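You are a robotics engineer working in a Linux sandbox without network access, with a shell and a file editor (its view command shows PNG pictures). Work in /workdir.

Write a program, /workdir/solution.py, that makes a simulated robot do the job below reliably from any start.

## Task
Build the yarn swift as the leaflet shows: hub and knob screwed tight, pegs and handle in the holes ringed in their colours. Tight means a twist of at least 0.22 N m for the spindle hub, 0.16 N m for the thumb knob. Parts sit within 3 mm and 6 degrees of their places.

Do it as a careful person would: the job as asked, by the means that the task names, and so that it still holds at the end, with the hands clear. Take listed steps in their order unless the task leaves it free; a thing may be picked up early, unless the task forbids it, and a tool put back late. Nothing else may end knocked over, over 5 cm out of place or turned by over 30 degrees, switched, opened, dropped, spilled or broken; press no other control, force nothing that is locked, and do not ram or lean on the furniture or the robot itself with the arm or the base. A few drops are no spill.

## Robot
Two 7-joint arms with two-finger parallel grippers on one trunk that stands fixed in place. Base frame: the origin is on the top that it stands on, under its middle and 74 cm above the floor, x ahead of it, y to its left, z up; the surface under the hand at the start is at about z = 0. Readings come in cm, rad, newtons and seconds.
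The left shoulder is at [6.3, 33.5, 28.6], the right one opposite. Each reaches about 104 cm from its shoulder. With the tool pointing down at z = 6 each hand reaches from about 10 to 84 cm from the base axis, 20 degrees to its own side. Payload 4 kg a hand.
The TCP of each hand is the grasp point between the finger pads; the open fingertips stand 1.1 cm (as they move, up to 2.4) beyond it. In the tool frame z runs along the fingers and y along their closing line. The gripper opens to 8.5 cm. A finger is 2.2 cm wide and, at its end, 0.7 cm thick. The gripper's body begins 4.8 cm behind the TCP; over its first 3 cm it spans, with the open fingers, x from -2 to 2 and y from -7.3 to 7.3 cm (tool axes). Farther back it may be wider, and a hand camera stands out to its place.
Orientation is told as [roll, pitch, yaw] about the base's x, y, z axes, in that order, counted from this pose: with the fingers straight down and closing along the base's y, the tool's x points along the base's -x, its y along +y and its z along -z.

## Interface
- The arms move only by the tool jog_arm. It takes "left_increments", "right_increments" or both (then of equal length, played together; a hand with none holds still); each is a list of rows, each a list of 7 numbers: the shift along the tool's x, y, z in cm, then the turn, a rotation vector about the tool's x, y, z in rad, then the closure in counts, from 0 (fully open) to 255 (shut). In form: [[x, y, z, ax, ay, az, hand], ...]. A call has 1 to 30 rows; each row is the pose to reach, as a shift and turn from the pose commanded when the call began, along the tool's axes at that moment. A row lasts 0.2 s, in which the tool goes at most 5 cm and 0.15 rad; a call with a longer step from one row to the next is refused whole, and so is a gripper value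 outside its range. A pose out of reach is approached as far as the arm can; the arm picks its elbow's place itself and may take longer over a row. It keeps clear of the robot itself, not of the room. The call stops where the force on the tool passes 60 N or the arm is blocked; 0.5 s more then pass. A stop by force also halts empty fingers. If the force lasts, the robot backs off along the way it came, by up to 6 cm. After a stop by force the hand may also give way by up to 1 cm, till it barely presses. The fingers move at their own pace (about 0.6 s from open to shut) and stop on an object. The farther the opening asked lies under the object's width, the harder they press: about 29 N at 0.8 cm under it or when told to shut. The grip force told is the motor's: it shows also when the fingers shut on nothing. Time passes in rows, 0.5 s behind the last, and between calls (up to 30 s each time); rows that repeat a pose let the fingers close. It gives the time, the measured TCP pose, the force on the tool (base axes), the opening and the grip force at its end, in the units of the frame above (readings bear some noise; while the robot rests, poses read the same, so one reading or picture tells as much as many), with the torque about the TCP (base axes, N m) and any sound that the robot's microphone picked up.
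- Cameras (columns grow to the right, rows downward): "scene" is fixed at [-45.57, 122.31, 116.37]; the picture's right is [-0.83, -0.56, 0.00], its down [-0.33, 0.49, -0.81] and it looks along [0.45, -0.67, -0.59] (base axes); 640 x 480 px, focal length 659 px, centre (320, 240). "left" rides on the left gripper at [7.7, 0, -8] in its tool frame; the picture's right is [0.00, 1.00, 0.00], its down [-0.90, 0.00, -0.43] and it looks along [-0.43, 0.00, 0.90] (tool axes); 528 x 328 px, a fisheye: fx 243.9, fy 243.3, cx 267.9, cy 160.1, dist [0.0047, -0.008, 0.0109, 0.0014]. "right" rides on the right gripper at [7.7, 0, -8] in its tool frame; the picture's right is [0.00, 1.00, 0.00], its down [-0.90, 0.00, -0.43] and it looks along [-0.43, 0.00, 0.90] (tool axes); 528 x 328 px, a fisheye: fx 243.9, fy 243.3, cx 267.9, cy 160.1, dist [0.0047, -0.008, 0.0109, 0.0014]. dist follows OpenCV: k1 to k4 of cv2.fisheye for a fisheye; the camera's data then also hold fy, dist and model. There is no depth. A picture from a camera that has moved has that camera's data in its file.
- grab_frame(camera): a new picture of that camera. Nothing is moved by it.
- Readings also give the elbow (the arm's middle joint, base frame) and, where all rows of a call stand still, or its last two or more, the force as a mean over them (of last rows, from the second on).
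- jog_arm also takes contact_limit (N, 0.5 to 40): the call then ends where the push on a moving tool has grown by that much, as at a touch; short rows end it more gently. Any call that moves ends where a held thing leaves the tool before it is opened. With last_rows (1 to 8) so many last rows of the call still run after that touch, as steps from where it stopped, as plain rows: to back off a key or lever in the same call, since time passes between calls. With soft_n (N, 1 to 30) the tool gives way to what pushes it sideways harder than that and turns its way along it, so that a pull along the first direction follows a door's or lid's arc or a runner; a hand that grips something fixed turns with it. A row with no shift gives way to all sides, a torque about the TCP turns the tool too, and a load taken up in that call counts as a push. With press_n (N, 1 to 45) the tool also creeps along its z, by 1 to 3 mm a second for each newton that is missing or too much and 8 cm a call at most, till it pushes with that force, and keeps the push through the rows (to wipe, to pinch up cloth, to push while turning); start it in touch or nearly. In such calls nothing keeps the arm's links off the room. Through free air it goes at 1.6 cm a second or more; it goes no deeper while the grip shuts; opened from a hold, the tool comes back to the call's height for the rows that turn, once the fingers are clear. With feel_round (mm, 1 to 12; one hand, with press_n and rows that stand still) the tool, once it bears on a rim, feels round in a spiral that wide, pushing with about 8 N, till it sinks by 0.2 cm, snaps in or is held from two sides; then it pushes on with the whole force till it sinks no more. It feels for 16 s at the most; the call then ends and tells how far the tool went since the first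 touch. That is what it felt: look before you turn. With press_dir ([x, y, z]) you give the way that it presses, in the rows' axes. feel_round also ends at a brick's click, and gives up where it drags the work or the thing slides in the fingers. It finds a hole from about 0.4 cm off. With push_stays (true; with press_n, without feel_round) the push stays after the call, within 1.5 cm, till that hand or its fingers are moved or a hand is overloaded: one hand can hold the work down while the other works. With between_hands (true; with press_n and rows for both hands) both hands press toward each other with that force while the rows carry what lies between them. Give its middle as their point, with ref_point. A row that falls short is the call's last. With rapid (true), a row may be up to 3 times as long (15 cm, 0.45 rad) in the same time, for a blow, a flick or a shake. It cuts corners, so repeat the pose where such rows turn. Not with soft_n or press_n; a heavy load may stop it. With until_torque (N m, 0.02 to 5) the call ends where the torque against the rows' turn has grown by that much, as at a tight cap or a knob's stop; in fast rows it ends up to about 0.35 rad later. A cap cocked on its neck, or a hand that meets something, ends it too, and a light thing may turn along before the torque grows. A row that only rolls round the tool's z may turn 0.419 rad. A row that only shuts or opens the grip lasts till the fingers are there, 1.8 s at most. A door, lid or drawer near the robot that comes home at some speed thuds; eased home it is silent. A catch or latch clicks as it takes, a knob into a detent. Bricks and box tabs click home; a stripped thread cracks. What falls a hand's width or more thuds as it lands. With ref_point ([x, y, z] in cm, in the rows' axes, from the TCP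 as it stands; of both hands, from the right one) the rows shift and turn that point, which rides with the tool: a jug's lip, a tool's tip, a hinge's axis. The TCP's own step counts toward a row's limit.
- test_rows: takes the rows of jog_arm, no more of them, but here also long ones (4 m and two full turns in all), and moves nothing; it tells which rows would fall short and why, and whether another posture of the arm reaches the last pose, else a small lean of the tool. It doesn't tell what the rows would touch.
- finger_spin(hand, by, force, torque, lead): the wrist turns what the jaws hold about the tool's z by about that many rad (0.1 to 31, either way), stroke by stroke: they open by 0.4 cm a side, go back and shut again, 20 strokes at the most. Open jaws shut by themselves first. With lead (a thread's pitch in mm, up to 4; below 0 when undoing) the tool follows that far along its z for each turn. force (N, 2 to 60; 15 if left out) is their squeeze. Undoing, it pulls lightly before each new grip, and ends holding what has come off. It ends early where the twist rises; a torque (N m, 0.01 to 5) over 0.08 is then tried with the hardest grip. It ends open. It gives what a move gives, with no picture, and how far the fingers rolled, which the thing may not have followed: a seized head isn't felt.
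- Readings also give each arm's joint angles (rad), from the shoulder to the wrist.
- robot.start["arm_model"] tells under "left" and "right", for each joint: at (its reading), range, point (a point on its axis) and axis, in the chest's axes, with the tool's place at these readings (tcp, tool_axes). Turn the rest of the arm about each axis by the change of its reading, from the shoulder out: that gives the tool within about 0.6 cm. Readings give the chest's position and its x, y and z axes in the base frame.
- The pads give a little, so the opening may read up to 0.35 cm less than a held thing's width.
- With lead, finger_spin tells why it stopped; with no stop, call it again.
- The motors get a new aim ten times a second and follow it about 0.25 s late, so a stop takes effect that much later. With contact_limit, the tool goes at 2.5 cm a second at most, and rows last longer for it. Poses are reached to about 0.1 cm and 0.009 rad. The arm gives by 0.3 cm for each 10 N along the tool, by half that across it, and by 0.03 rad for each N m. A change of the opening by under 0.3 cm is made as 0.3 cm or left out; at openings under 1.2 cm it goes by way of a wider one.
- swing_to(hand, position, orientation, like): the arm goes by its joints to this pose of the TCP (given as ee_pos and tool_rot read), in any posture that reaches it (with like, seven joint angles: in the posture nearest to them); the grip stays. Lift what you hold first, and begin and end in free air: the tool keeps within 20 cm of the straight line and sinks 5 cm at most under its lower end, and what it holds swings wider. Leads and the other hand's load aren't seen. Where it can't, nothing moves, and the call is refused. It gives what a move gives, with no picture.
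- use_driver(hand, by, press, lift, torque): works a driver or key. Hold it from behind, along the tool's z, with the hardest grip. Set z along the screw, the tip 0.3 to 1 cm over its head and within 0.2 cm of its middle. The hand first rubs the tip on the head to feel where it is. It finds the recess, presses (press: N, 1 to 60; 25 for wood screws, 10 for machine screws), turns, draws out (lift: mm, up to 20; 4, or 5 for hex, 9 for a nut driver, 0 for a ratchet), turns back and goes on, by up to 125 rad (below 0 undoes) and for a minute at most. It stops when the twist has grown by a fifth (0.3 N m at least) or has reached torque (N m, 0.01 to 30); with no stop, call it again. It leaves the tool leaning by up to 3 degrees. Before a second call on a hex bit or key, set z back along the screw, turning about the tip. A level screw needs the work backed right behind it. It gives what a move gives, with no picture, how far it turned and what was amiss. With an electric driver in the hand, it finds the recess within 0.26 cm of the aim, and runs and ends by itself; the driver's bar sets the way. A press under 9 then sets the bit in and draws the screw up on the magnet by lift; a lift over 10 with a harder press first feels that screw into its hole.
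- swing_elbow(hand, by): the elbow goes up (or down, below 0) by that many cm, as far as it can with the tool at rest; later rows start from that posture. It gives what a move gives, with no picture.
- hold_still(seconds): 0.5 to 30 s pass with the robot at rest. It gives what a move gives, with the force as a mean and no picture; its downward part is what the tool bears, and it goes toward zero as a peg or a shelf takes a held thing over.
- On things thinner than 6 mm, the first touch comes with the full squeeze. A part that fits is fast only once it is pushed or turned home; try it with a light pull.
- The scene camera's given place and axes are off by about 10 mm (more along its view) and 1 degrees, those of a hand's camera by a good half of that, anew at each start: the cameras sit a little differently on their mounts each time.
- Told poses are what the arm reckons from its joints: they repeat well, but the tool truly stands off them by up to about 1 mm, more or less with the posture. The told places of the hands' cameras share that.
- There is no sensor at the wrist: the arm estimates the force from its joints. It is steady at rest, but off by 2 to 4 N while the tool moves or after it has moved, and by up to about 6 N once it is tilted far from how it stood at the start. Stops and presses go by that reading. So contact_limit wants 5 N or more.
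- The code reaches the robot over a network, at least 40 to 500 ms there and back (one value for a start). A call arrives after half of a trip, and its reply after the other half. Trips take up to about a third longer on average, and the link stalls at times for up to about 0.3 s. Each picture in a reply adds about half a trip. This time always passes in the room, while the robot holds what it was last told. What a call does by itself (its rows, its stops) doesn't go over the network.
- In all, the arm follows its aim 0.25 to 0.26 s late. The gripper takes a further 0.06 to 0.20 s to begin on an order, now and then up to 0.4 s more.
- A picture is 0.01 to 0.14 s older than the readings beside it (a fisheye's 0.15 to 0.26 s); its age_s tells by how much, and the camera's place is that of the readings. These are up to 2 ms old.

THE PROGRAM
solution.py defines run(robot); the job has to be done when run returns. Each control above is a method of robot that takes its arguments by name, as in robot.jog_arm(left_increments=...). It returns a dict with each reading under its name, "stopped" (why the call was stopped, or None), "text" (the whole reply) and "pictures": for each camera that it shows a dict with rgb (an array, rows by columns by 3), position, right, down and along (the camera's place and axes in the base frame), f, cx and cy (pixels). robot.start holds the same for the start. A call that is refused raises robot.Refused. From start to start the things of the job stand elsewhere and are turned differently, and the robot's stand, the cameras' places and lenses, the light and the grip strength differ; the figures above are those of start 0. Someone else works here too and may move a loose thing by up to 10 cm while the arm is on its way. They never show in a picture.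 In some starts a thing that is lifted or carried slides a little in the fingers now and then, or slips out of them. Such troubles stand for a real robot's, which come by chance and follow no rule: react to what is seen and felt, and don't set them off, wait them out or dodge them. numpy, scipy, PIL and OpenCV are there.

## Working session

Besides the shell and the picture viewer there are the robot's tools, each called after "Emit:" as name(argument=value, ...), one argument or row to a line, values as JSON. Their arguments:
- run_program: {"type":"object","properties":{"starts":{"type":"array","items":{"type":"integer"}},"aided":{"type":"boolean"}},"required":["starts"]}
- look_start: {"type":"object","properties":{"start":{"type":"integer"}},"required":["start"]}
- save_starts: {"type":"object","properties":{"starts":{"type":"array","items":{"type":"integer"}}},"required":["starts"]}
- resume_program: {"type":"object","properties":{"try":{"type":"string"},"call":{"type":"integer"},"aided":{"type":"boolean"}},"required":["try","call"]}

Start 0 reads:
time_s: 0.0
left_ee_pos: [54.34, -0.57, 30.82]
left_tool_rot: [0.0, 0.0, 0.0]
left_ft_force: [0.0, 0.0, 0.0]
left_torque: [0.0, 0.0, 0.0]
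left_width: 8.53
left_gripper_force: 0.1
left_joint angles: [0.525, 0.723, -0.208, 0.813, 0.136, 1.616, 2.466]
left_elbow: [30.3, 19.61, 60.21]
right_ee_pos: [41.19, -44.61, 33.01]
right_tool_rot: [0.0, 0.0, 0.0]
right_ft_force: [0.0, 0.0, 0.0]
right_torque: [0.0, 0.0, 0.0]
right_width: 8.53
right_gripper_force: 0.0
right_joint angles: [0.44, 0.187, 0.927, 1.646, -0.152, 1.384, -2.634]
right_elbow: [13.8, -30.21, 69.81]
chest position: [0.01, -0.0, 28.57]
chest axes: [[1.0, 0.0, 0.0], [0.0, 1.0, 0.0], [0.0, 0.0, 1.0]]
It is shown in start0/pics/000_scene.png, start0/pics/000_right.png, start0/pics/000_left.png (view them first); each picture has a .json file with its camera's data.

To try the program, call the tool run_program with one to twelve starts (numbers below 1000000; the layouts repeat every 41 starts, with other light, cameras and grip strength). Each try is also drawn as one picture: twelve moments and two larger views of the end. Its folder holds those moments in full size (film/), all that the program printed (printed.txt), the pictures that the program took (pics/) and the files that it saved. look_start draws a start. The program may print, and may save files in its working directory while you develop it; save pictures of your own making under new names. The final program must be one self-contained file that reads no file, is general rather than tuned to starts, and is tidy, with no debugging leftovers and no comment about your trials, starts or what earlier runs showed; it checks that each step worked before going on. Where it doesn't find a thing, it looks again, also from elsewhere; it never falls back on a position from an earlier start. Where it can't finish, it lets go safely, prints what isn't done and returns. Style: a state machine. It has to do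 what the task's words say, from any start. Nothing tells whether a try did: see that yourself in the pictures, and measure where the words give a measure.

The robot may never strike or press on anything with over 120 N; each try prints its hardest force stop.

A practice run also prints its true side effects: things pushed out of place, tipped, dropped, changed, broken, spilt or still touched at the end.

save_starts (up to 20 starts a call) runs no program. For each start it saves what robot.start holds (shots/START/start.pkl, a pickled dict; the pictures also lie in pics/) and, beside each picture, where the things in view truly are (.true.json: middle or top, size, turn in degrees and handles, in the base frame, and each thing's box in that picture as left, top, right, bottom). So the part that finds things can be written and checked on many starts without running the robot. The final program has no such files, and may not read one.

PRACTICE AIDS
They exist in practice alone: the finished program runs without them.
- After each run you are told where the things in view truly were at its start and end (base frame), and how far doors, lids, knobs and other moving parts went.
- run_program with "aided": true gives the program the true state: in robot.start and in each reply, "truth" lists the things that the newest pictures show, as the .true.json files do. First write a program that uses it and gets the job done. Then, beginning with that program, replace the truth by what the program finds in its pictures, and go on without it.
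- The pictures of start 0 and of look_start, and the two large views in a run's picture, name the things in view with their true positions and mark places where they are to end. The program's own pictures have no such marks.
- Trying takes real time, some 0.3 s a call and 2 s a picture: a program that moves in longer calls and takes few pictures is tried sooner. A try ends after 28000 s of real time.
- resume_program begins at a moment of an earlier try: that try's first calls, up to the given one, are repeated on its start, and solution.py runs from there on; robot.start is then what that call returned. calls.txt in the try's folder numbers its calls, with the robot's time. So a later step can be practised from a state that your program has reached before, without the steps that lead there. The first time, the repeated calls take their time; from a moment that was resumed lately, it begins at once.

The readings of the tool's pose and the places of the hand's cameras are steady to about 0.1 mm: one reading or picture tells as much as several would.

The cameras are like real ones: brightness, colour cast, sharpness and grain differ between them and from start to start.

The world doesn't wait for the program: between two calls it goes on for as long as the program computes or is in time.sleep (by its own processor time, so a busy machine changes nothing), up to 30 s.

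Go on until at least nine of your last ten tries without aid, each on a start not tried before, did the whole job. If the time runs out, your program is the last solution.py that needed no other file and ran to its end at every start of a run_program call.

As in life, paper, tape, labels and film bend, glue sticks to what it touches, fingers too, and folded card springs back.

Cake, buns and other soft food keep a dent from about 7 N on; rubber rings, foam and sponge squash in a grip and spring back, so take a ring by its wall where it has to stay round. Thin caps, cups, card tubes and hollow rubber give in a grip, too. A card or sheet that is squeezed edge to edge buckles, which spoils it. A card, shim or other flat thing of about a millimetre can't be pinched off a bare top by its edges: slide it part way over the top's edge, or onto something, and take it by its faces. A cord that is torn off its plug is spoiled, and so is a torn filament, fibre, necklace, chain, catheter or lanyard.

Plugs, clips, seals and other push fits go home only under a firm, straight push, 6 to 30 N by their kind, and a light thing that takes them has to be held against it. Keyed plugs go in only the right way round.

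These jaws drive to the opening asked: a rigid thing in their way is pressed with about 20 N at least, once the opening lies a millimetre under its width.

```bash
cd /workdir; ls -laR . | head -50; for f in start0/pics/*.json; do echo $f; cat $f; echo; done; nproc; free -g; python3 -c "import cv2, scipy, numpy; print(cv2.__version__, scipy.__version__, numpy.__version__)"; pip list 2>/dev/null
```

```text
.:
total 16
drwxr-xr-x  4 agent agent 4096 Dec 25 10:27 .
drwxr-xr-x 22 root  root  4096 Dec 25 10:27 ..
drwxr-xr-x  2 agent agent 4096 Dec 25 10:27 pics
drwxr-xr-x  3 agent agent 4096 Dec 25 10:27 start0

./pics:
total 8
drwxr-xr-x 2 agent agent 4096 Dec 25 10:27 .
drwxr-xr-x 4 agent agent 4096 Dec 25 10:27 ..

./start0:
total 12
drwxr-xr-x 3 agent agent 4096 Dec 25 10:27 .
drwxr-xr-x 4 agent agent 4096 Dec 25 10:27 ..
drwxr-xr-x 2 agent agent 4096 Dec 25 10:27 pics

./start0/pics:
total 944
drwxr-xr-x 2 agent agent   4096 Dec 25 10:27 .
drwxr-xr-x 3 agent agent   4096 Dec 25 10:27 ..
-rw-r--r-- 1 agent agent    268 Jan  1  1970 000_left.json
-rw-r--r-- 1 agent agent 245283 Jan  1  1970 000_left.png
-rw-r--r-- 1 agent agent    267 Jan  1  1970 000_right.json
-rw-r--r-- 1 agent agent 204043 Jan  1  1970 000_right.png
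-rw-r--r-- 1 agent agent    199 Jan  1  1970 000_scene.json
-rw-r--r-- 1 agent agent 491705 Jan  1  1970 000_scene.png
start0/pics/000_left.json
{"position": [46.59, -0.63, 38.88], "right": [-0.0004, 1.0, -0.002], "down": [0.9023, 0.0012, 0.4311], "along": [0.4311, -0.0015, -0.9023], "f": 243.9, "cx": 267.9, "cy": 160.1, "fy": 243.3, "dist": [0.0047, -0.008, 0.0109, 0.0014], "model": "fisheye", "age_s": 0.198}
start0/pics/000_right.json
{"position": [33.5, -44.54, 41.01], "right": [-0.0005, 1.0, -0.0014], "down": [0.902, 0.0011, 0.4316], "along": [0.4316, -0.0011, -0.902], "f": 243.9, "cx": 267.9, "cy": 160.1, "fy": 243.3, "dist": [0.0047, -0.008, 0.0109, 0.0014], "model": "fisheye", "age_s": 0.209}
start0/pics/000_scene.json
{"position": [-45.57, 122.31, 116.37], "right": [-0.8295, -0.5585, 0.0], "down": [-0.3278, 0.4869, -0.8096], "along": [0.4522, -0.6716, -0.5869], "f": 659.4, "cx": 320.0, "cy": 240.0, "age_s": 0.116}
2
               total        used        free      shared  buff/cache   available
Mem:               3           0           3           0           0           3
Swap:              0           0           0
4.12.0 1.16.1 2.3.5
```

View /workdir/start0/pics/000_scene.png

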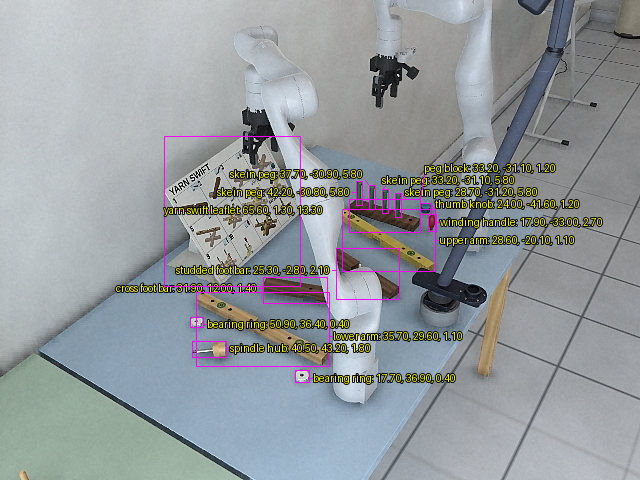

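View /workdir/start0/pics/000_right.png

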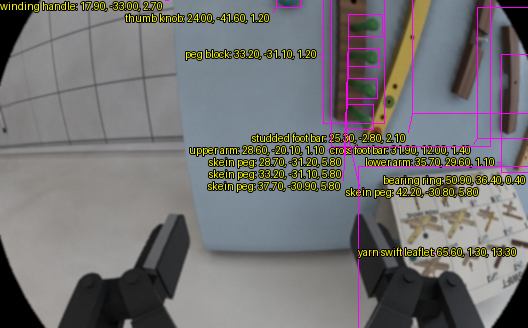

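View /workdir/start0/pics/000_left.png

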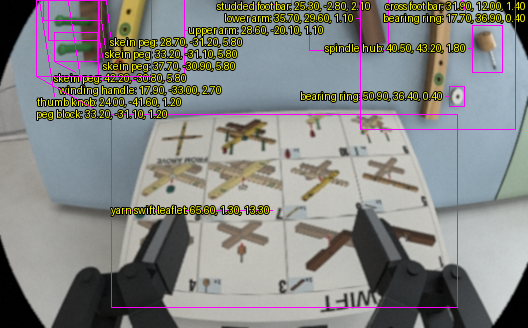

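Emit:
save_starts(
  starts=[0,1,2,3,4,5,6,7,8,9,10,11,12,13,14,15,16,17,18,19],
)

```text
shots/0: start.pkl, pics/000_scene.true.json, pics/000_right.true.json, pics/000_left.true.json
shots/1: start.pkl, pics/000_scene.true.json, pics/000_right.true.json, pics/000_left.true.json
shots/2: start.pkl, pics/000_scene.true.json, pics/000_right.true.json, pics/000_left.true.json
shots/3: start.pkl, pics/000_scene.true.json, pics/000_right.true.json, pics/000_left.true.json
shots/4: start.pkl, pics/000_scene.true.json, pics/000_right.true.json, pics/000_left.true.json
shots/5: start.pkl, pics/000_scene.true.json, pics/000_right.true.json, pics/000_left.true.json
shots/6: start.pkl, pics/000_scene.true.json, pics/000_right.true.json, pics/000_left.true.json
shots/7: start.pkl, pics/000_scene.true.json, pics/000_right.true.json, pics/000_left.true.json
shots/8: start.pkl, pics/000_scene.true.json, pics/000_right.true.json, pics/000_left.true.json
shots/9: start.pkl, pics/000_scene.true.json, pics/000_right.true.json, pics/000_left.true.json
shots/10: start.pkl, pics/000_scene.true.json, pics/000_right.true.json, pics/000_left.true.json
shots/11: start.pkl, pics/000_scene.true.json, pics/000_right.true.json, pics/000_left.true.json
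shots/12: start.pkl, pics/000_scene.true.json, pics/000_right.true.json, pics/000_left.true.json
shots/13: start.pkl, pics/000_scene.true.json, pics/000_right.true.json, pics/000_left.true.json
shots/14: start.pkl, pics/000_scene.true.json, pics/000_right.true.json, pics/000_left.true.json
shots/15: start.pkl, pics/000_scene.true.json, pics/000_right.true.json, pics/000_left.true.json
shots/16: start.pkl, pics/000_scene.true.json, pics/000_right.true.json, pics/000_left.true.json
shots/17: start.pkl, pics/000_scene.true.json, pics/000_right.true.json, pics/000_left.true.json
shots/18: start.pkl, pics/000_scene.true.json, pics/000_right.true.json, pics/000_left.true.json
shots/19: start.pkl, pics/000_scene.true.json, pics/000_right.true.json, pics/000_left.true.json
```

```bash
cd /workdir; ls shots/0/pics; cat shots/0/pics/000_scene.true.json; echo; python3 -c "
import pickle
d=pickle.load(open('shots/0/start.pkl','rb'))
for k,v in d.items():
    if k=='pictures':
        for c,p in v.items(): print(c,{a:(b.shape if a=='rgb' else b) for a,b in p.items()})
    else: print(k,repr(v))
"
```

```text
000_left.json
000_left.png
000_left.true.json
000_right.json
000_right.png
000_right.true.json
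000_scene.json
000_scene.png
000_scene.true.json
{"time_s": 0.0, "things": [{"name": "studded foot bar", "centre": [25.3, -2.8, 2.1], "size": [26.0, 3.6, 4.1], "yaw": -14.0, "tilt": 0, "foot_top_z": [0.0, 4.1], "box": [336, 248, 399, 299]}, {"name": "cross foot bar", "centre": [31.9, 12.0, 1.4], "size": [26.0, 3.6, 2.7], "yaw": -162.0, "tilt": 0, "foot_top_z": [0.0, 2.7], "box": [263, 277, 327, 303]}, {"name": "bearing ring", "centre": [50.9, 36.4, 0.4], "size": [3.2, 3.0, 0.8], "yaw": 87.0, "tilt": 0, "foot_top_z": [0.0, 0.8], "box": [190, 317, 203, 327]}, {"name": "bearing ring", "centre": [17.7, 36.9, 0.4], "size": [3.2, 3.0, 0.8], "yaw": 12.0, "tilt": 0, "foot_top_z": [0.0, 0.8], "box": [295, 370, 309, 382]}, {"name": "lower arm", "centre": [35.7, 29.6, 1.1], "size": [40.0, 3.0, 2.2], "yaw": 179.0, "tilt": 0, "foot_top_z": [0.0, 2.2], "box": [196, 292, 329, 366]}, {"name": "upper arm", "centre": [28.6, -20.1, 1.1], "size": [40.0, 3.0, 2.2], "yaw": -16.0, "tilt": 0, "foot_top_z": [0.0, 2.2], "box": [342, 209, 435, 271]}, {"name": "skein peg", "centre": [28.7, -31.2, 5.8], "size": [1.8, 1.8, 9.4], "yaw": 2.0, "tilt": 0, "foot_top_z": [1.1, 10.5], "box": [395, 193, 401, 217]}, {"name": "skein peg", "centre": [33.2, -31.1, 5.8], "size": [1.8, 1.8, 9.4], "yaw": 2.0, "tilt": 0, "foot_top_z": [1.1, 10.5], "box": [382, 189, 388, 213]}, {"name": "skein peg", "centre": [37.7, -30.9, 5.8], "size": [1.8, 1.8, 9.4], "yaw": 2.0, "tilt": 0, "foot_top_z": [1.1, 10.5], "box": [369, 185, 375, 209]}, {"name": "skein peg", "centre": [42.2, -30.8, 5.8], "size": [1.8, 1.8, 9.4], "yaw": 2.0, "tilt": 0, "foot_top_z": [1.1, 10.5], "box": [356, 181, 362, 205]}, {"name": "winding handle", "centre": [17.9, -33.0, 2.7], "size": [2.2, 2.2, 5.3], "yaw": 123.0, "tilt": 0, "foot_top_z": [0.0, 5.3],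 "box": [428, 214, 436, 231]}, {"name": "spindle hub", "centre": [40.5, 43.2, 1.8], "size": [3.6, 3.6, 8.0], "yaw": 40.0, "tilt": 90, "foot_top_z": [0.0, 3.6], "box": [192, 341, 226, 357]}, {"name": "thumb knob", "centre": [24.0, -41.6, 1.2], "size": [3.4, 3.4, 2.3], "yaw": 84.0, "tilt": 0, "foot_top_z": [0.0, 2.3], "box": [420, 203, 431, 214]}, {"name": "yarn swift leaflet", "centre": [65.6, 1.3, 13.3], "size": [42.0, 19.3, 26.5], "yaw": -87.0, "tilt": 0, "foot_top_z": [0.0, 26.5], "box": [164, 136, 300, 286]}, {"name": "peg block", "centre": [33.2, -31.1, 1.2], "size": [4.4, 22.4, 2.4], "yaw": -88.0, "tilt": 0, "foot_top_z": [0.0, 2.4], "box": [349, 199, 420, 232]}]}
stopped None
text 'time_s: 0.0\nleft_ee_pos: [54.34, -0.57, 30.82]\nleft_tool_rot: [0.0, 0.0, 0.0]\nleft_ft_force: [0.0, 0.0, 0.0]\nleft_torque: [0.0, 0.0, 0.0]\nleft_width: 8.53\nleft_gripper_force: 0.1\nleft_joint angles: [0.525, 0.723, -0.208, 0.813, 0.136, 1.616, 2.466]\nleft_elbow: [30.3, 19.61, 60.21]\nright_ee_pos: [41.19, -44.61, 33.01]\nright_tool_rot: [0.0, 0.0, 0.0]\nright_ft_force: [0.0, 0.0, 0.0]\nright_torque: [0.0, 0.0, 0.0]\nright_width: 8.53\nright_gripper_force: 0.0\nright_joint angles: [0.44, 0.187, 0.927, 1.646, -0.152, 1.384, -2.634]\nright_elbow: [13.8, -30.21, 69.81]\nchest position: [0.01, -0.0, 28.57]\nchest axes: [[1.0, 0.0, 0.0], [0.0, 1.0, 0.0], [0.0, 0.0, 1.0]]'
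time_s 0.0
left_ee_pos [54.34, -0.57, 30.82]
left_tool_rot [0.0, 0.0, 0.0]
left_ft_force [0.0, 0.0, 0.0]
left_torque [0.0, 0.0, 0.0]
left_width 8.53
left_gripper_force 0.1
left_joint angles [0.525, 0.723, -0.208, 0.813, 0.136, 1.616, 2.466]
left_elbow [30.3, 19.61, 60.21]
right_ee_pos [41.19, -44.61, 33.01]
right_tool_rot [0.0, 0.0, 0.0]
right_ft_force [0.0, 0.0, 0.0]
right_torque [0.0, 0.0, 0.0]
right_width 8.53
right_gripper_force 0.0
right_joint angles [0.44, 0.187, 0.927, 1.646, -0.152, 1.384, -2.634]
right_elbow [13.8, -30.21, 69.81]
chest position [0.01, -0.0, 28.57]
chest axes [[1.0, 0.0, 0.0], [0.0, 1.0, 0.0], [0.0, 0.0, 1.0]]
scene {'position': array([-45.57, 122.31, 116.37]), 'right': array([-0.8295, -0.5585,  0.    ]), 'down': array([-0.3278,  0.4869, -0.8096]), 'along': array([ 0.4522, -0.6716, -0.5869]), 'f': 659.4, 'cx': 320.0, 'cy': 240.0, 'age_s': 0.116, 'rgb': (480, 640, 3)}
right {'position': array([ 33.5 , -44.54,  41.01]), 'right': array([-5.0e-04,  1.0e+00, -1.4e-03]), 'down': array([0.902 , 0.0011, 0.4316]), 'along': array([ 0.4316, -0.0011, -0.902 ]), 'f': 243.9, 'cx': 267.9, 'cy': 160.1, 'fy': 243.3, 'dist': array([ 0.0047, -0.008 ,  0.0109,  0.0014]), 'model': 'fisheye', 'age_s': 0.209, 'rgb': (328, 528, 3)}
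left {'position': array([46.59, -0.63, 38.88]), 'right': array([-4.e-04,  1.e+00, -2.e-03]), 'down': array([0.9023, 0.0012, 0.4311]), 'along': array([ 0.4311, -0.0015, -0.9023]), 'f': 243.9, 'cx': 267.9, 'cy': 160.1, 'fy': 243.3, 'dist': array([ 0.0047, -0.008 ,  0.0109,  0.0014]), 'model': 'fisheye', 'age_s': 0.198, 'rgb': (328, 528, 3)}
arm_model {'left': {'at': [0.52465, 0.72222, -0.20857, 0.81332, 0.13683, 1.61617, 2.46563], 'range': [[-3.05433, 3.05433], [-2.19911, 2.19911], [-3.05433, 3.05433], [0.03491, 2.53073], [-3.05433, 3.05433], [-2.04204, 2.04204], [-3.05433, 3.05433]], 'point': [[6.0, 33.0, -12.83], [6.27, 33.47, 0.0], [18.62, 27.05, 15.79], [30.26, 19.6, 31.66], [46.11, 6.08, 32.7], [54.35, -0.55, 33.19], [54.34, -0.58, 16.44]], 'axis': [[0.0, 0.0, -1.0], [0.5009, 0.8655, 0.0], [0.5721, -0.3311, 0.7504], [0.6245, 0.7689, -0.1369], [0.7794, -0.6249, 0.0457], [0.6256, 0.7802, -0.0006], [-0.0001, -0.0008, -1.0]], 'slides': [False, False, False, False, False, False, False], 'tcp': [54.34, -0.59, 2.24], 'tool_axes': [[-1.0, -0.0001, 0.0001], [-0.0001, 1.0, -0.0008], [-0.0001, -0.0008, -1.0]]}, 'right': {'at': [0.4393, 0.18623, 0.92642, 1.64532, -0.15115, 1.38474, -2.6344], 'range': [[-3.05433, 3.05433], [-2.19911, 2.19911], [-3.05433, 3.05433], [0.03491, 2.53073], [-3.05433, 3.05433], [-2.04204, 2.04204], [-3.05433, 3.05433]], 'point': [[6.0, -33.0, -12.83], [6.23, -33.49, 0.0], [10.02, -32.41, 20.68], [13.84, -30.19, 41.26], [32.04, -39.57, 37.33], [41.15, -44.61, 35.38], [41.18, -44.6, 18.63]], 'axis': [[0.0, 0.0, 1.0], [-0.4254, 0.905, 0.0], [-0.1675, -0.0787, -0.9827], [0.4556, 0.8778, -0.148], [-0.8594, 0.4771, 0.184], [0.4853, 0.8743, 0.0001], [-0.0008, 0.0004, 1.0]], 'slides': [False, False, False, False, False, False, False], 'tcp': [41.19, -44.61, 4.43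], 'tool_axes': [[-1.0, -0.0004, -0.0008], [-0.0004, 1.0, -0.0004], [0.0008, -0.0004, -1.0]]}}
```

Emit:
save_starts(
  starts=[20,21,22,23,24,25,26,27,28,29],
)

```text
shots/20: start.pkl, pics/000_scene.true.json, pics/000_right.true.json, pics/000_left.true.json
shots/21: start.pkl, pics/000_scene.true.json, pics/000_right.true.json, pics/000_left.true.json
shots/22: start.pkl, pics/000_scene.true.json, pics/000_right.true.json, pics/000_left.true.json
shots/23: start.pkl, pics/000_scene.true.json, pics/000_right.true.json, pics/000_left.true.json
shots/24: start.pkl, pics/000_scene.true.json, pics/000_right.true.json, pics/000_left.true.json
shots/25: start.pkl, pics/000_scene.true.json, pics/000_right.true.json, pics/000_left.true.json
shots/26: start.pkl, pics/000_scene.true.json, pics/000_right.true.json, pics/000_left.true.json
shots/27: start.pkl, pics/000_scene.true.json, pics/000_right.true.json, pics/000_left.true.json
shots/28: start.pkl, pics/000_scene.true.json, pics/000_right.true.json, pics/000_left.true.json
shots/29: start.pkl, pics/000_scene.true.json, pics/000_right.true.json, pics/000_left.true.json
```

```bash
cd /workdir; mkdir -p dev; cat > dev/lay.py <<'E'
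import pickle, json, numpy as np, cv2
from PIL import Image
ims=[]
for s in range(30):
    d=pickle.load(open(f'shots/{s}/start.pkl','rb'))
    th={}
    for c in ['scene','left','right']:
        for t in json.load(open(f'shots/{s}/pics/000_{c}.true.json'))['things']:
            th[(t['name'],tuple(t['centre']))]=t
    print(s,d['left_ee_pos'],d['left_tool_rot'],d['right_ee_pos'],d['right_tool_rot'], d['pictures']['scene']['position'], d['chest position'])
    if s<6:
        for t in th.values(): print('   ',t['name'],t['centre'],t['size'],t['yaw'],t['tilt'])
    im=np.full((420,560,3),255,np.uint8)
    def P(x,y): return (int(280-y*4),int(380-x*4))
    for t in th.values():
        a=np.radians(t['yaw']);c=np.array(t['centre'][:2]);u=np.array([np.cos(a),np.sin(a)]);v=np.array([-u[1],u[0]])
        sx,sy=t['size'][:2]
        if t['tilt']>45: sx=t['size'][2]
        pts=np.array([P(*(c+u*i*sx/2+v*j*sy/2)) for i,j in[(1,1),(1,-1),(-1,-1),(-1,1)]])
        cv2.polylines(im,[pts],True,(0,0,0));cv2.putText(im,t['name'][:7],P(*c),0,0.4,(200,0,0))
    for h in (33,-33): cv2.circle(im,P(6,h),28,(0,0,255))
    cv2.circle(im,P(0,0),20,(0,0,255))
    cv2.putText(im,str(s),(5,20),0,0.7,(0,0,0))
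    ims.append(im)
for k in range(0,30,12):
    sub=ims[k:k+12]
    while len(sub)<12: sub.append(np.zeros_like(ims[0]))
    Image.fromarray(np.vstack([np.hstack(sub[i:i+3]) for i in range(0,12,3)])).save(f'dev/lay{k}.png')
sc=[pickle.load(open(f'shots/{s}/start.pkl','rb'))['pictures']['scene']['rgb'] for s in range(6)]
Image.fromarray(np.vstack([np.hstack(sc[i:i+3]) for i in (0,3)])).save('dev/sc.png')
E
python3 dev/lay.py
```

```text
0 [54.34, -0.57, 30.82] [0.0, 0.0, 0.0] [41.19, -44.61, 33.01] [0.0, 0.0, 0.0] [-45.57 122.31 116.37] [0.01, -0.0, 28.57]
    studded foot bar [25.3, -2.8, 2.1] [26.0, 3.6, 4.1] -14.0 0
    cross foot bar [31.9, 12.0, 1.4] [26.0, 3.6, 2.7] -162.0 0
    bearing ring [50.9, 36.4, 0.4] [3.2, 3.0, 0.8] 87.0 0
    bearing ring [17.7, 36.9, 0.4] [3.2, 3.0, 0.8] 12.0 0
    lower arm [35.7, 29.6, 1.1] [40.0, 3.0, 2.2] 179.0 0
    upper arm [28.6, -20.1, 1.1] [40.0, 3.0, 2.2] -16.0 0
    skein peg [28.7, -31.2, 5.8] [1.8, 1.8, 9.4] 2.0 0
    skein peg [33.2, -31.1, 5.8] [1.8, 1.8, 9.4] 2.0 0
    skein peg [37.7, -30.9, 5.8] [1.8, 1.8, 9.4] 2.0 0
    skein peg [42.2, -30.8, 5.8] [1.8, 1.8, 9.4] 2.0 0
    winding handle [17.9, -33.0, 2.7] [2.2, 2.2, 5.3] 123.0 0
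    spindle hub [40.5, 43.2, 1.8] [3.6, 3.6, 8.0] 40.0 90
    thumb knob [24.0, -41.6, 1.2] [3.4, 3.4, 2.3] 84.0 0
    yarn swift leaflet [65.6, 1.3, 13.3] [42.0, 19.3, 26.5] -87.0 0
    peg block [33.2, -31.1, 1.2] [4.4, 22.4, 2.4] -88.0 0
1 [45.65, 5.42, 24.41] [0.0, 0.002, 0.0] [42.17, -45.59, 34.28] [-0.004, 0.002, 0.002] [ -8.09  -2.63 105.7 ] [0.01, 0.01, 28.57]
    studded foot bar [24.1, -10.1, 2.1] [26.0, 3.6, 4.1] -175.0 0
    cross foot bar [20.2, 15.9, 1.4] [26.0, 3.6, 2.7] -1.0 0
    bearing ring [43.5, 39.1, 0.4] [3.2, 3.0, 0.8] 80.0 0
    bearing ring [34.4, 36.1, 0.4] [3.2, 3.0, 0.8] 179.0 0
    lower arm [33.4, 22.9, 1.1] [40.0, 3.0, 2.2] -1.0 0
    upper arm [40.5, -32.0, 1.1] [40.0, 3.0, 2.2] 6.0 0
    skein peg [21.4, -40.7, 5.8] [1.8, 1.8, 9.4] 5.0 0
    skein peg [25.9, -40.3, 5.8] [1.8, 1.8, 9.4] 5.0 0
    skein peg [30.4, -39.9, 5.8] [1.8, 1.8, 9.4] 5.0 0
    skein peg [34.9, -39.5, 5.8] [1.8, 1.8, 9.4] 5.0 0
    winding handle [32.6, -18.0, 2.7] [2.2, 2.2, 5.3] -2.0 0
    spindle hub [43.7, 15.9, 1.8] [3.6, 3.6, 8.0] -37.0 90
    thumb knob [31.7, -2.2, 1.2] [3.4, 3.4, 2.3] -165.0 0
    yarn swift leaflet [60.4, -3.0, 13.3] [42.0, 19.3, 26.5] -90.0 0
    peg block [25.9, -40.3, 1.2] [4.4, 22.4, 2.4] -85.0 0
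2 [54.23, 3.87, 29.76] [0.0, 0.0, 0.0] [42.25, -40.55, 31.59] [0.0, 0.0, -0.002] [  62.42 -100.21  107.17] [-0.01, 0.0, 28.56]
    studded foot bar [39.9, -16.4, 2.1] [26.0, 3.6, 4.1] -101.0 0
    cross foot bar [21.7, -2.0, 1.4] [26.0, 3.6, 2.7] 47.0 0
    bearing ring [32.6, 26.6, 0.4] [3.2, 3.0, 0.8] 146.0 0
    bearing ring [8.7, 16.1, 0.4] [3.2, 3.0, 0.8] -96.0 0
    lower arm [13.0, -2.3, 1.1] [40.0, 3.0, 2.2] -137.0 0
    upper arm [49.9, -34.1, 1.1] [40.0, 3.0, 2.2] 52.0 0
    skein peg [67.2, -37.1, 5.8] [1.8, 1.8, 9.4] 60.0 0
    skein peg [69.4, -33.2, 5.8] [1.8, 1.8, 9.4] 60.0 0
    skein peg [71.7, -29.3, 5.8] [1.8, 1.8, 9.4] 60.0 0
    skein peg [73.9, -25.4, 5.8] [1.8, 1.8, 9.4] 60.0 0
    winding handle [61.9, -48.3, 2.7] [2.2, 2.2, 5.3] -130.0 0
    spindle hub [19.1, -16.8, 1.8] [3.6, 3.6, 8.0] -96.0 90
    thumb knob [30.2, -36.7, 1.2] [3.4, 3.4, 2.3] 26.0 0
    yarn swift leaflet [58.2, 5.5, 13.3] [42.0, 19.3, 26.5] -45.0 0
    peg block [69.4, -33.2, 1.2] [4.4, 22.4, 2.4] -30.0 0
3 [54.22, -3.32, 28.14] [0.0, 0.0, 0.0] [42.04, -56.72, 31.7] [0.0, 0.0, 0.0] [-18.14  48.08  81.71] [0.0, -0.0, 28.6]
    studded foot bar [32.8, -0.3, 2.1] [26.0, 3.6, 4.1] -84.0 0
    cross foot bar [45.5, 0.8, 1.4] [26.0, 3.6, 2.7] 113.0 0
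    bearing ring [13.3, 38.7, 0.4] [3.2, 3.0, 0.8] -152.0 0
    bearing ring [20.7, 5.5, 0.4] [3.2, 3.0, 0.8] 118.0 0
    lower arm [25.0, 19.7, 1.1] [40.0, 3.0, 2.2] 176.0 0
    upper arm [44.5, -22.7, 1.1] [40.0, 3.0, 2.2] -3.0 0
    skein peg [30.0, -33.0, 5.8] [1.8, 1.8, 9.4] 0.0 0
    skein peg [34.5, -33.0, 5.8] [1.8, 1.8, 9.4] 0.0 0
    skein peg [39.0, -33.0, 5.8] [1.8, 1.8, 9.4] 0.0 0
    skein peg [43.5, -33.0, 5.8] [1.8, 1.8, 9.4] 0.0 0
    winding handle [42.8, -15.0, 2.7] [2.2, 2.2, 5.3] 73.0 0
    spindle hub [24.7, 32.0, 1.8] [3.6, 3.6, 8.0] -92.0 90
    thumb knob [34.4, -42.1, 1.2] [3.4, 3.4, 2.3] -72.0 0
    yarn swift leaflet [65.4, 3.9, 13.3] [42.0, 19.3, 26.5] -92.0 0
    peg block [34.5, -33.0, 1.2] [4.4, 22.4, 2.4] -90.0 0
4 [54.22, -3.72, 30.49] [0.0, 0.0, 0.0] [49.26, -56.86, 25.51] [0.0, 0.0, 0.0] [-6.89 25.46 95.03] [0.01, -0.01, 28.57]
    studded foot bar [36.2, -15.9, 2.1] [26.0, 3.6, 4.1] 106.0 0
    cross foot bar [24.6, 5.4, 1.4] [26.0, 3.6, 2.7] -5.0 0
    bearing ring [15.9, 12.4, 0.4] [3.2, 3.0, 0.8] 89.0 0
    bearing ring [51.0, -4.5, 0.4] [3.2, 3.0, 0.8] 143.0 0
    lower arm [42.9, 18.7, 1.1] [40.0, 3.0, 2.2] 2.0 0
    upper arm [34.9, -35.5, 1.1] [40.0, 3.0, 2.2] -1.0 0
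    skein peg [25.1, -42.2, 5.8] [1.8, 1.8, 9.4] 4.0 0
    skein peg [29.6, -41.9, 5.8] [1.8, 1.8, 9.4] 4.0 0
    skein peg [34.1, -41.6, 5.8] [1.8, 1.8, 9.4] 4.0 0
    skein peg [38.5, -41.3, 5.8] [1.8, 1.8, 9.4] 4.0 0
    winding handle [51.0, -28.2, 2.7] [2.2, 2.2, 5.3] -35.0 0
    spindle hub [47.8, 7.0, 1.8] [3.6, 3.6, 8.0] 117.0 90
    thumb knob [23.5, -5.2, 1.2] [3.4, 3.4, 2.3] -10.0 0
    yarn swift leaflet [66.0, -7.8, 13.3] [42.0, 19.3, 26.5] -90.0 0
    peg block [29.6, -41.9, 1.2] [4.4, 22.4, 2.4] -86.0 0
5 [43.99, 31.93, 32.46] [0.0, -0.002, 0.002] [37.14, -5.97, 30.45] [0.0, 0.0, 0.002] [ -4.6   12.85 102.84] [-0.01, 0.0, 28.59]
    studded foot bar [37.8, 4.6, 2.1] [26.0, 3.6, 4.1] -159.0 0
    cross foot bar [31.1, 29.0, 1.4] [26.0, 3.6, 2.7] 170.0 0
    bearing ring [17.0, 51.5, 0.4] [3.2, 3.0, 0.8] 99.0 0
    bearing ring [32.6, 49.1, 0.4] [3.2, 3.0, 0.8] -99.0 0
    lower arm [30.5, 42.2, 1.1] [40.0, 3.0, 2.2] 5.0 0
    upper arm [32.4, -8.7, 1.1] [40.0, 3.0, 2.2] -174.0 0
    skein peg [36.3, -21.6, 5.8] [1.8, 1.8, 9.4] -3.0 0
    skein peg [40.8, -21.8, 5.8] [1.8, 1.8, 9.4] -3.0 0
    skein peg [45.3, -22.0, 5.8] [1.8, 1.8, 9.4] -3.0 0
    skein peg [49.8, -22.2, 5.8] [1.8, 1.8, 9.4] -3.0 0
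    winding handle [32.0, -31.9, 2.7] [2.2, 2.2, 5.3] -93.0 0
    spindle hub [16.1, 15.4, 1.8] [3.6, 3.6, 8.0] -161.0 90
    thumb knob [41.4, 18.8, 1.2] [3.4, 3.4, 2.3] -49.0 0
    peg block [40.8, -21.8, 1.2] [4.4, 22.4, 2.4] -93.0 0
    yarn swift leaflet [65.2, 8.9, 13.3] [42.0, 19.3, 26.5] -90.0 0
6 [41.2, 20.38, 34.51] [0.0, -0.002, -0.002] [44.2, -12.67, 31.19] [0.002, 0.0, 0.0] [ -1.65 -30.91  90.39] [-0.01, 0.01, 28.57]
7 [37.28, -5.1, 24.94] [0.0, 0.0, 0.0] [44.6, -53.41, 33.6] [0.0, -0.002, 0.002] [ 12.51 -88.96  70.22] [0.03, -0.02, 28.58]
8 [45.05, 41.36, 32.87] [0.0, -0.002, 0.0] [37.54, 2.56, 31.96] [0.002, 0.0, 0.0] [ -4.29   9.7  109.57] [-0.01, 0.02, 28.59]
9 [54.29, -1.54, 30.79] [0.0, 0.0, 0.0] [41.86, -46.71, 29.79] [0.0, -0.002, 0.0] [-66.66  84.26 117.65] [-0.0, 0.0, 28.59]
10 [54.33, -1.09, 31.93] [0.0, 0.0, 0.0] [43.02, -33.21, 25.67] [0.0, 0.0, 0.0] [-61.05 101.3  115.33] [0.01, 0.0, 28.57]
11 [42.62, 45.34, 34.81] [0.0, 0.0, 0.002] [37.53, -3.53, 28.84] [0.002, 0.0, -0.003] [10.2  79.48 83.18] [-0.02, -0.01, 28.58]
12 [44.33, 12.1, 30.43] [0.0, 0.0, 0.0] [46.78, -27.63, 25.23] [0.002, 0.0, -0.004] [ -7.23 -40.9   82.69] [-0.0, 0.0, 28.59]
13 [42.55, 17.56, 35.36] [0.0, -0.002, 0.0] [49.5, -22.71, 27.95] [0.0, -0.002, -0.002] [10.82 91.61 77.62] [-0.0, 0.0, 28.57]
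14 [37.69, -0.29, 34.81] [-0.001, -0.002, 0.0] [46.65, -59.5, 26.78] [0.0, 0.0, 0.0] [ 9.75 81.12 35.92] [0.01, -0.02, 28.58]
15 [43.6, 14.32, 26.71] [0.002, 0.0, -0.004] [46.13, -28.78, 26.48] [0.002, 0.002, -0.002] [-12.68 -29.7   91.33] [-0.01, 0.0, 28.58]
16 [49.27, 36.09, 25.12] [0.0, -0.002, -0.002] [45.27, -7.78, 27.85] [0.0, 0.0, 0.0] [ -3.6  100.57 114.05] [-0.01, -0.0, 28.57]
17 [47.47, 40.98, 34.38] [0.0, -0.002, 0.0] [37.2, -5.32, 29.42] [-0.002, 0.0, 0.002] [11.53 75.42 91.05] [-0.01, -0.01, 28.58]
18 [37.19, -5.65, 25.39] [0.0, 0.0, 0.0] [38.39, -49.53, 30.25] [0.0, 0.002, 0.002] [ -51.16 -182.52  131.79] [0.0, 0.01, 28.58]
19 [49.83, 21.67, 25.99] [0.0, 0.0, 0.0] [42.4, -17.77, 35.33] [0.0, -0.002, 0.0] [-87.29 178.34 109.17] [-0.0, -0.01, 28.58]
20 [54.31, -2.4, 33.88] [0.002, 0.0, 0.0] [45.64, -59.81, 26.04] [0.0, 0.0, 0.0] [-24.34 116.89 119.75] [0.01, 0.0, 28.59]
21 [45.58, 29.58, 25.88] [0.0, 0.0, 0.0] [45.05, -9.08, 27.72] [0.0, 0.0, 0.0] [ -9.54 -34.7   97.86] [-0.01, -0.0, 28.57]
22 [46.25, 28.59, 28.27] [0.0, 0.0, 0.002] [50.45, -20.2, 26.17] [0.0, -0.002, 0.0] [-71.47 124.86 122.75] [0.01, 0.01, 28.59]
23 [43.21, 15.77, 34.94] [0.0, -0.002, 0.002] [42.0, -18.79, 31.99] [0.002, 0.002, -0.002] [13.27 86.33 66.85] [-0.02, 0.02, 28.57]
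24 [40.8, 21.16, 34.82] [0.002, 0.0, -0.002] [43.69, -14.37, 31.07] [0.0, 0.0, 0.0] [ -9.77 -22.62  86.67] [0.0, -0.0, 28.57]
25 [45.27, 30.13, 29.74] [0.0, -0.002, 0.0] [37.13, -5.85, 33.09] [-0.002, -0.002, 0.0] [-18.6   49.06  86.83] [-0.01, -0.01, 28.58]
26 [48.52, 24.42, 32.9] [0.0, 0.0, 0.0] [43.8, -14.05, 24.58] [0.0, 0.0, 0.0] [  4.73 -35.56  85.55] [-0.02, -0.01, 28.57]
27 [54.33, 1.53, 35.06] [-0.002, 0.0, 0.002] [41.89, -47.29, 35.07] [0.0, 0.0, 0.0] [  -6.98 -110.96   85.81] [0.01, 0.01, 28.58]
28 [52.61, 37.46, 29.93] [0.0, -0.002, 0.0] [37.26, -5.31, 34.85] [-0.001, 0.0, 0.0] [ 12.22 -69.26  49.96] [0.01, -0.01, 28.57]
29 [43.04, 16.33, 33.62] [-0.002, -0.002, 0.0] [47.98, -25.5, 30.2] [0.0, 0.0, 0.0] [-41.65 -72.77 147.01] [0.0, 0.01, 28.55]
```

View /workdir/dev/lay0.png

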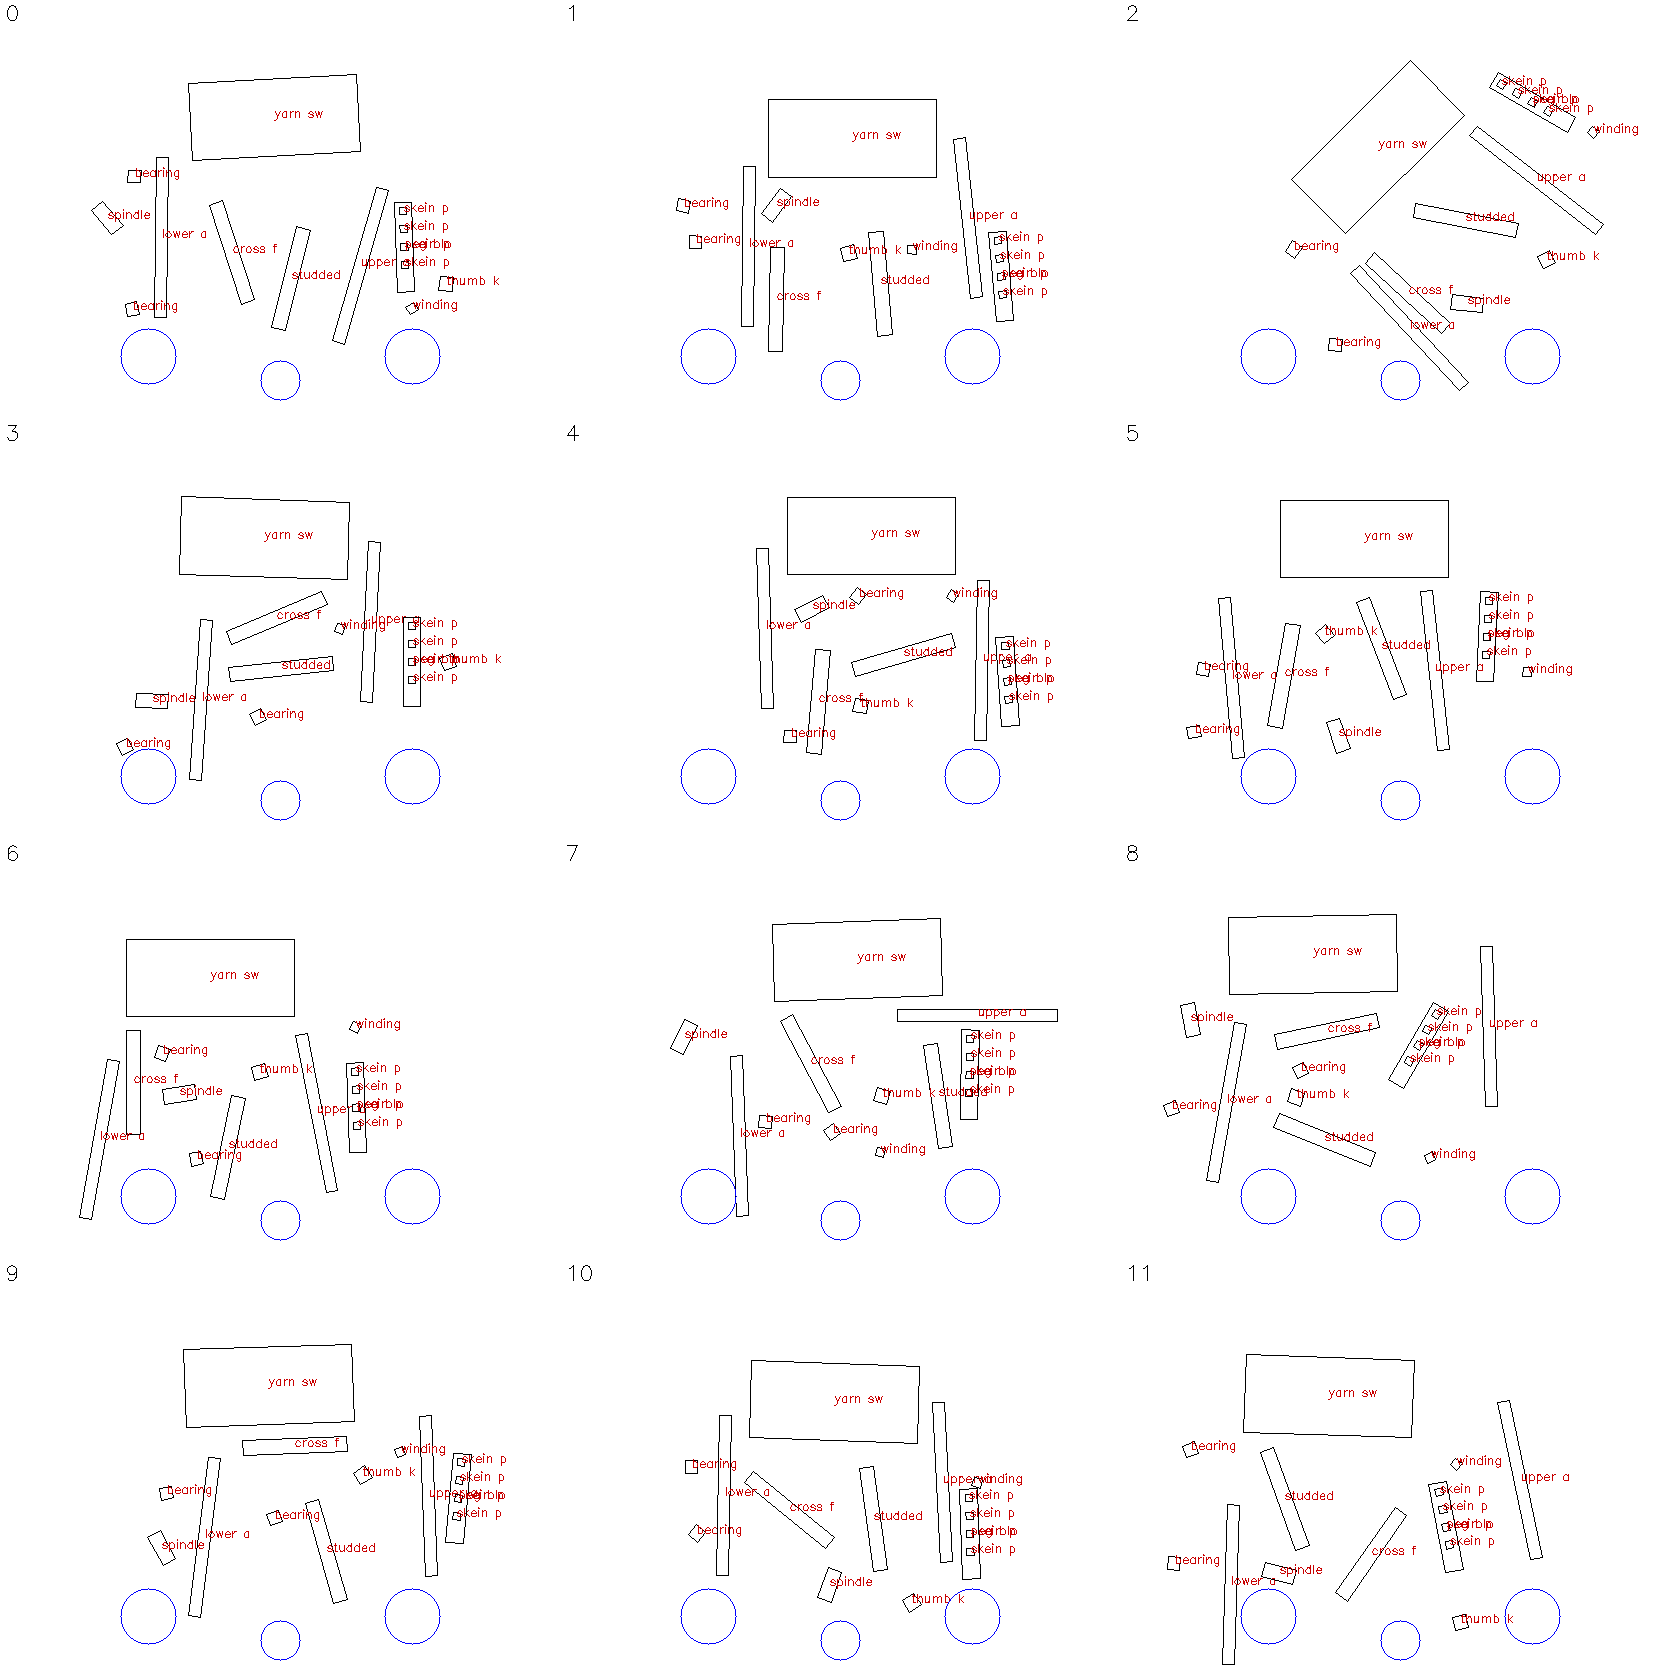

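View /workdir/dev/sc.png

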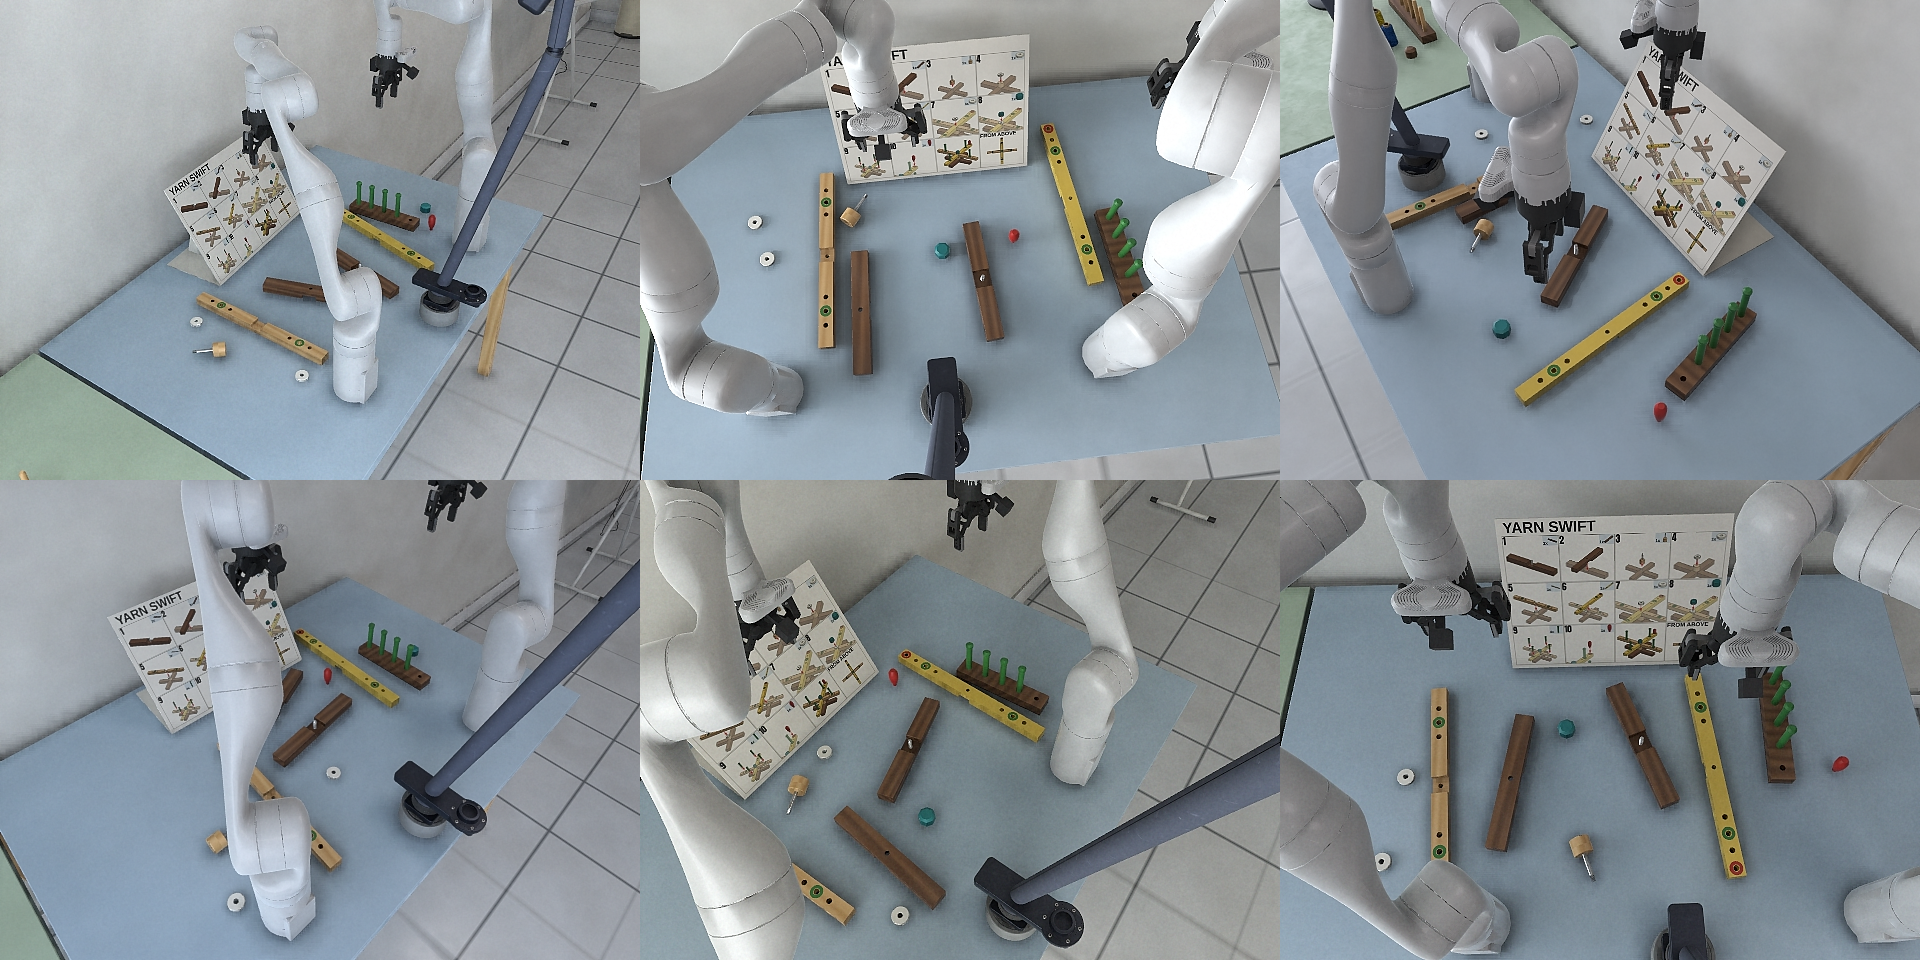

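```bash
cd /workdir; python3 -c "
from PIL import Image
a=Image.open('dev/lay12.png');b=Image.open('dev/lay24.png').crop((0,0,1680,840))
c=Image.new('RGB',(1680,2520));c.paste(a,(0,0));c.paste(b,(0,1680));c.resize((1120,1680),Image.LANCZOS).save('dev/l.png')"
cat > solution.py <<'E'
import numpy as np, pickle
from scipy.spatial.transform import Rotation as Rot
R0=np.diag([-1.,1,-1])
def run(robot):
    st=robot.start
    print(st['truth'])
    out=[]
    def go(h,p,rpy):
        try:
            r=robot.swing_to(hand=h,position=list(p),orientation=list(rpy))
            print(r['text'])
        except robot.Refused as e:
            print('refused',e);return
        robot.hold_still(seconds=0.5)
        r=robot.grab_frame(camera=h)
        print(r.keys(), r['text'])
        out.append(r)
    go('left',[45,10,30],[0,-0.5,0])
    go('left',[50,12,22],[0,-0.55,0])
    go('left',[52,0,22],[0,-0.55,0])
    go('left',[52,-10,22],[0,-0.55,0])
    go('left',[50,12,14],[0,-0.55,0])
    go('left',[50,0,14],[0,-0.55,0])
    go('left',[50,-10,14],[0,-0.55,0])
    go('left',[35,0,25],[0,0,0])
    go('left',[25,-3,8],[0,0,0])
    go('left',[32,12,8],[0,0,0])
    go('left',[36,30,8],[0,0,0])
    go('left',[40,43,8],[0,0,0])
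    go('left',[50,36,6],[0,0,0])
    go('right',[24,-42,16],[0,0,0])
    go('right',[18,-38,12],[0,0,0])
    go('right',[35,-25,16],[0,0,0])
    pickle.dump(out,open('out.pkl','wb'))
E
```

```text
(no output)
```

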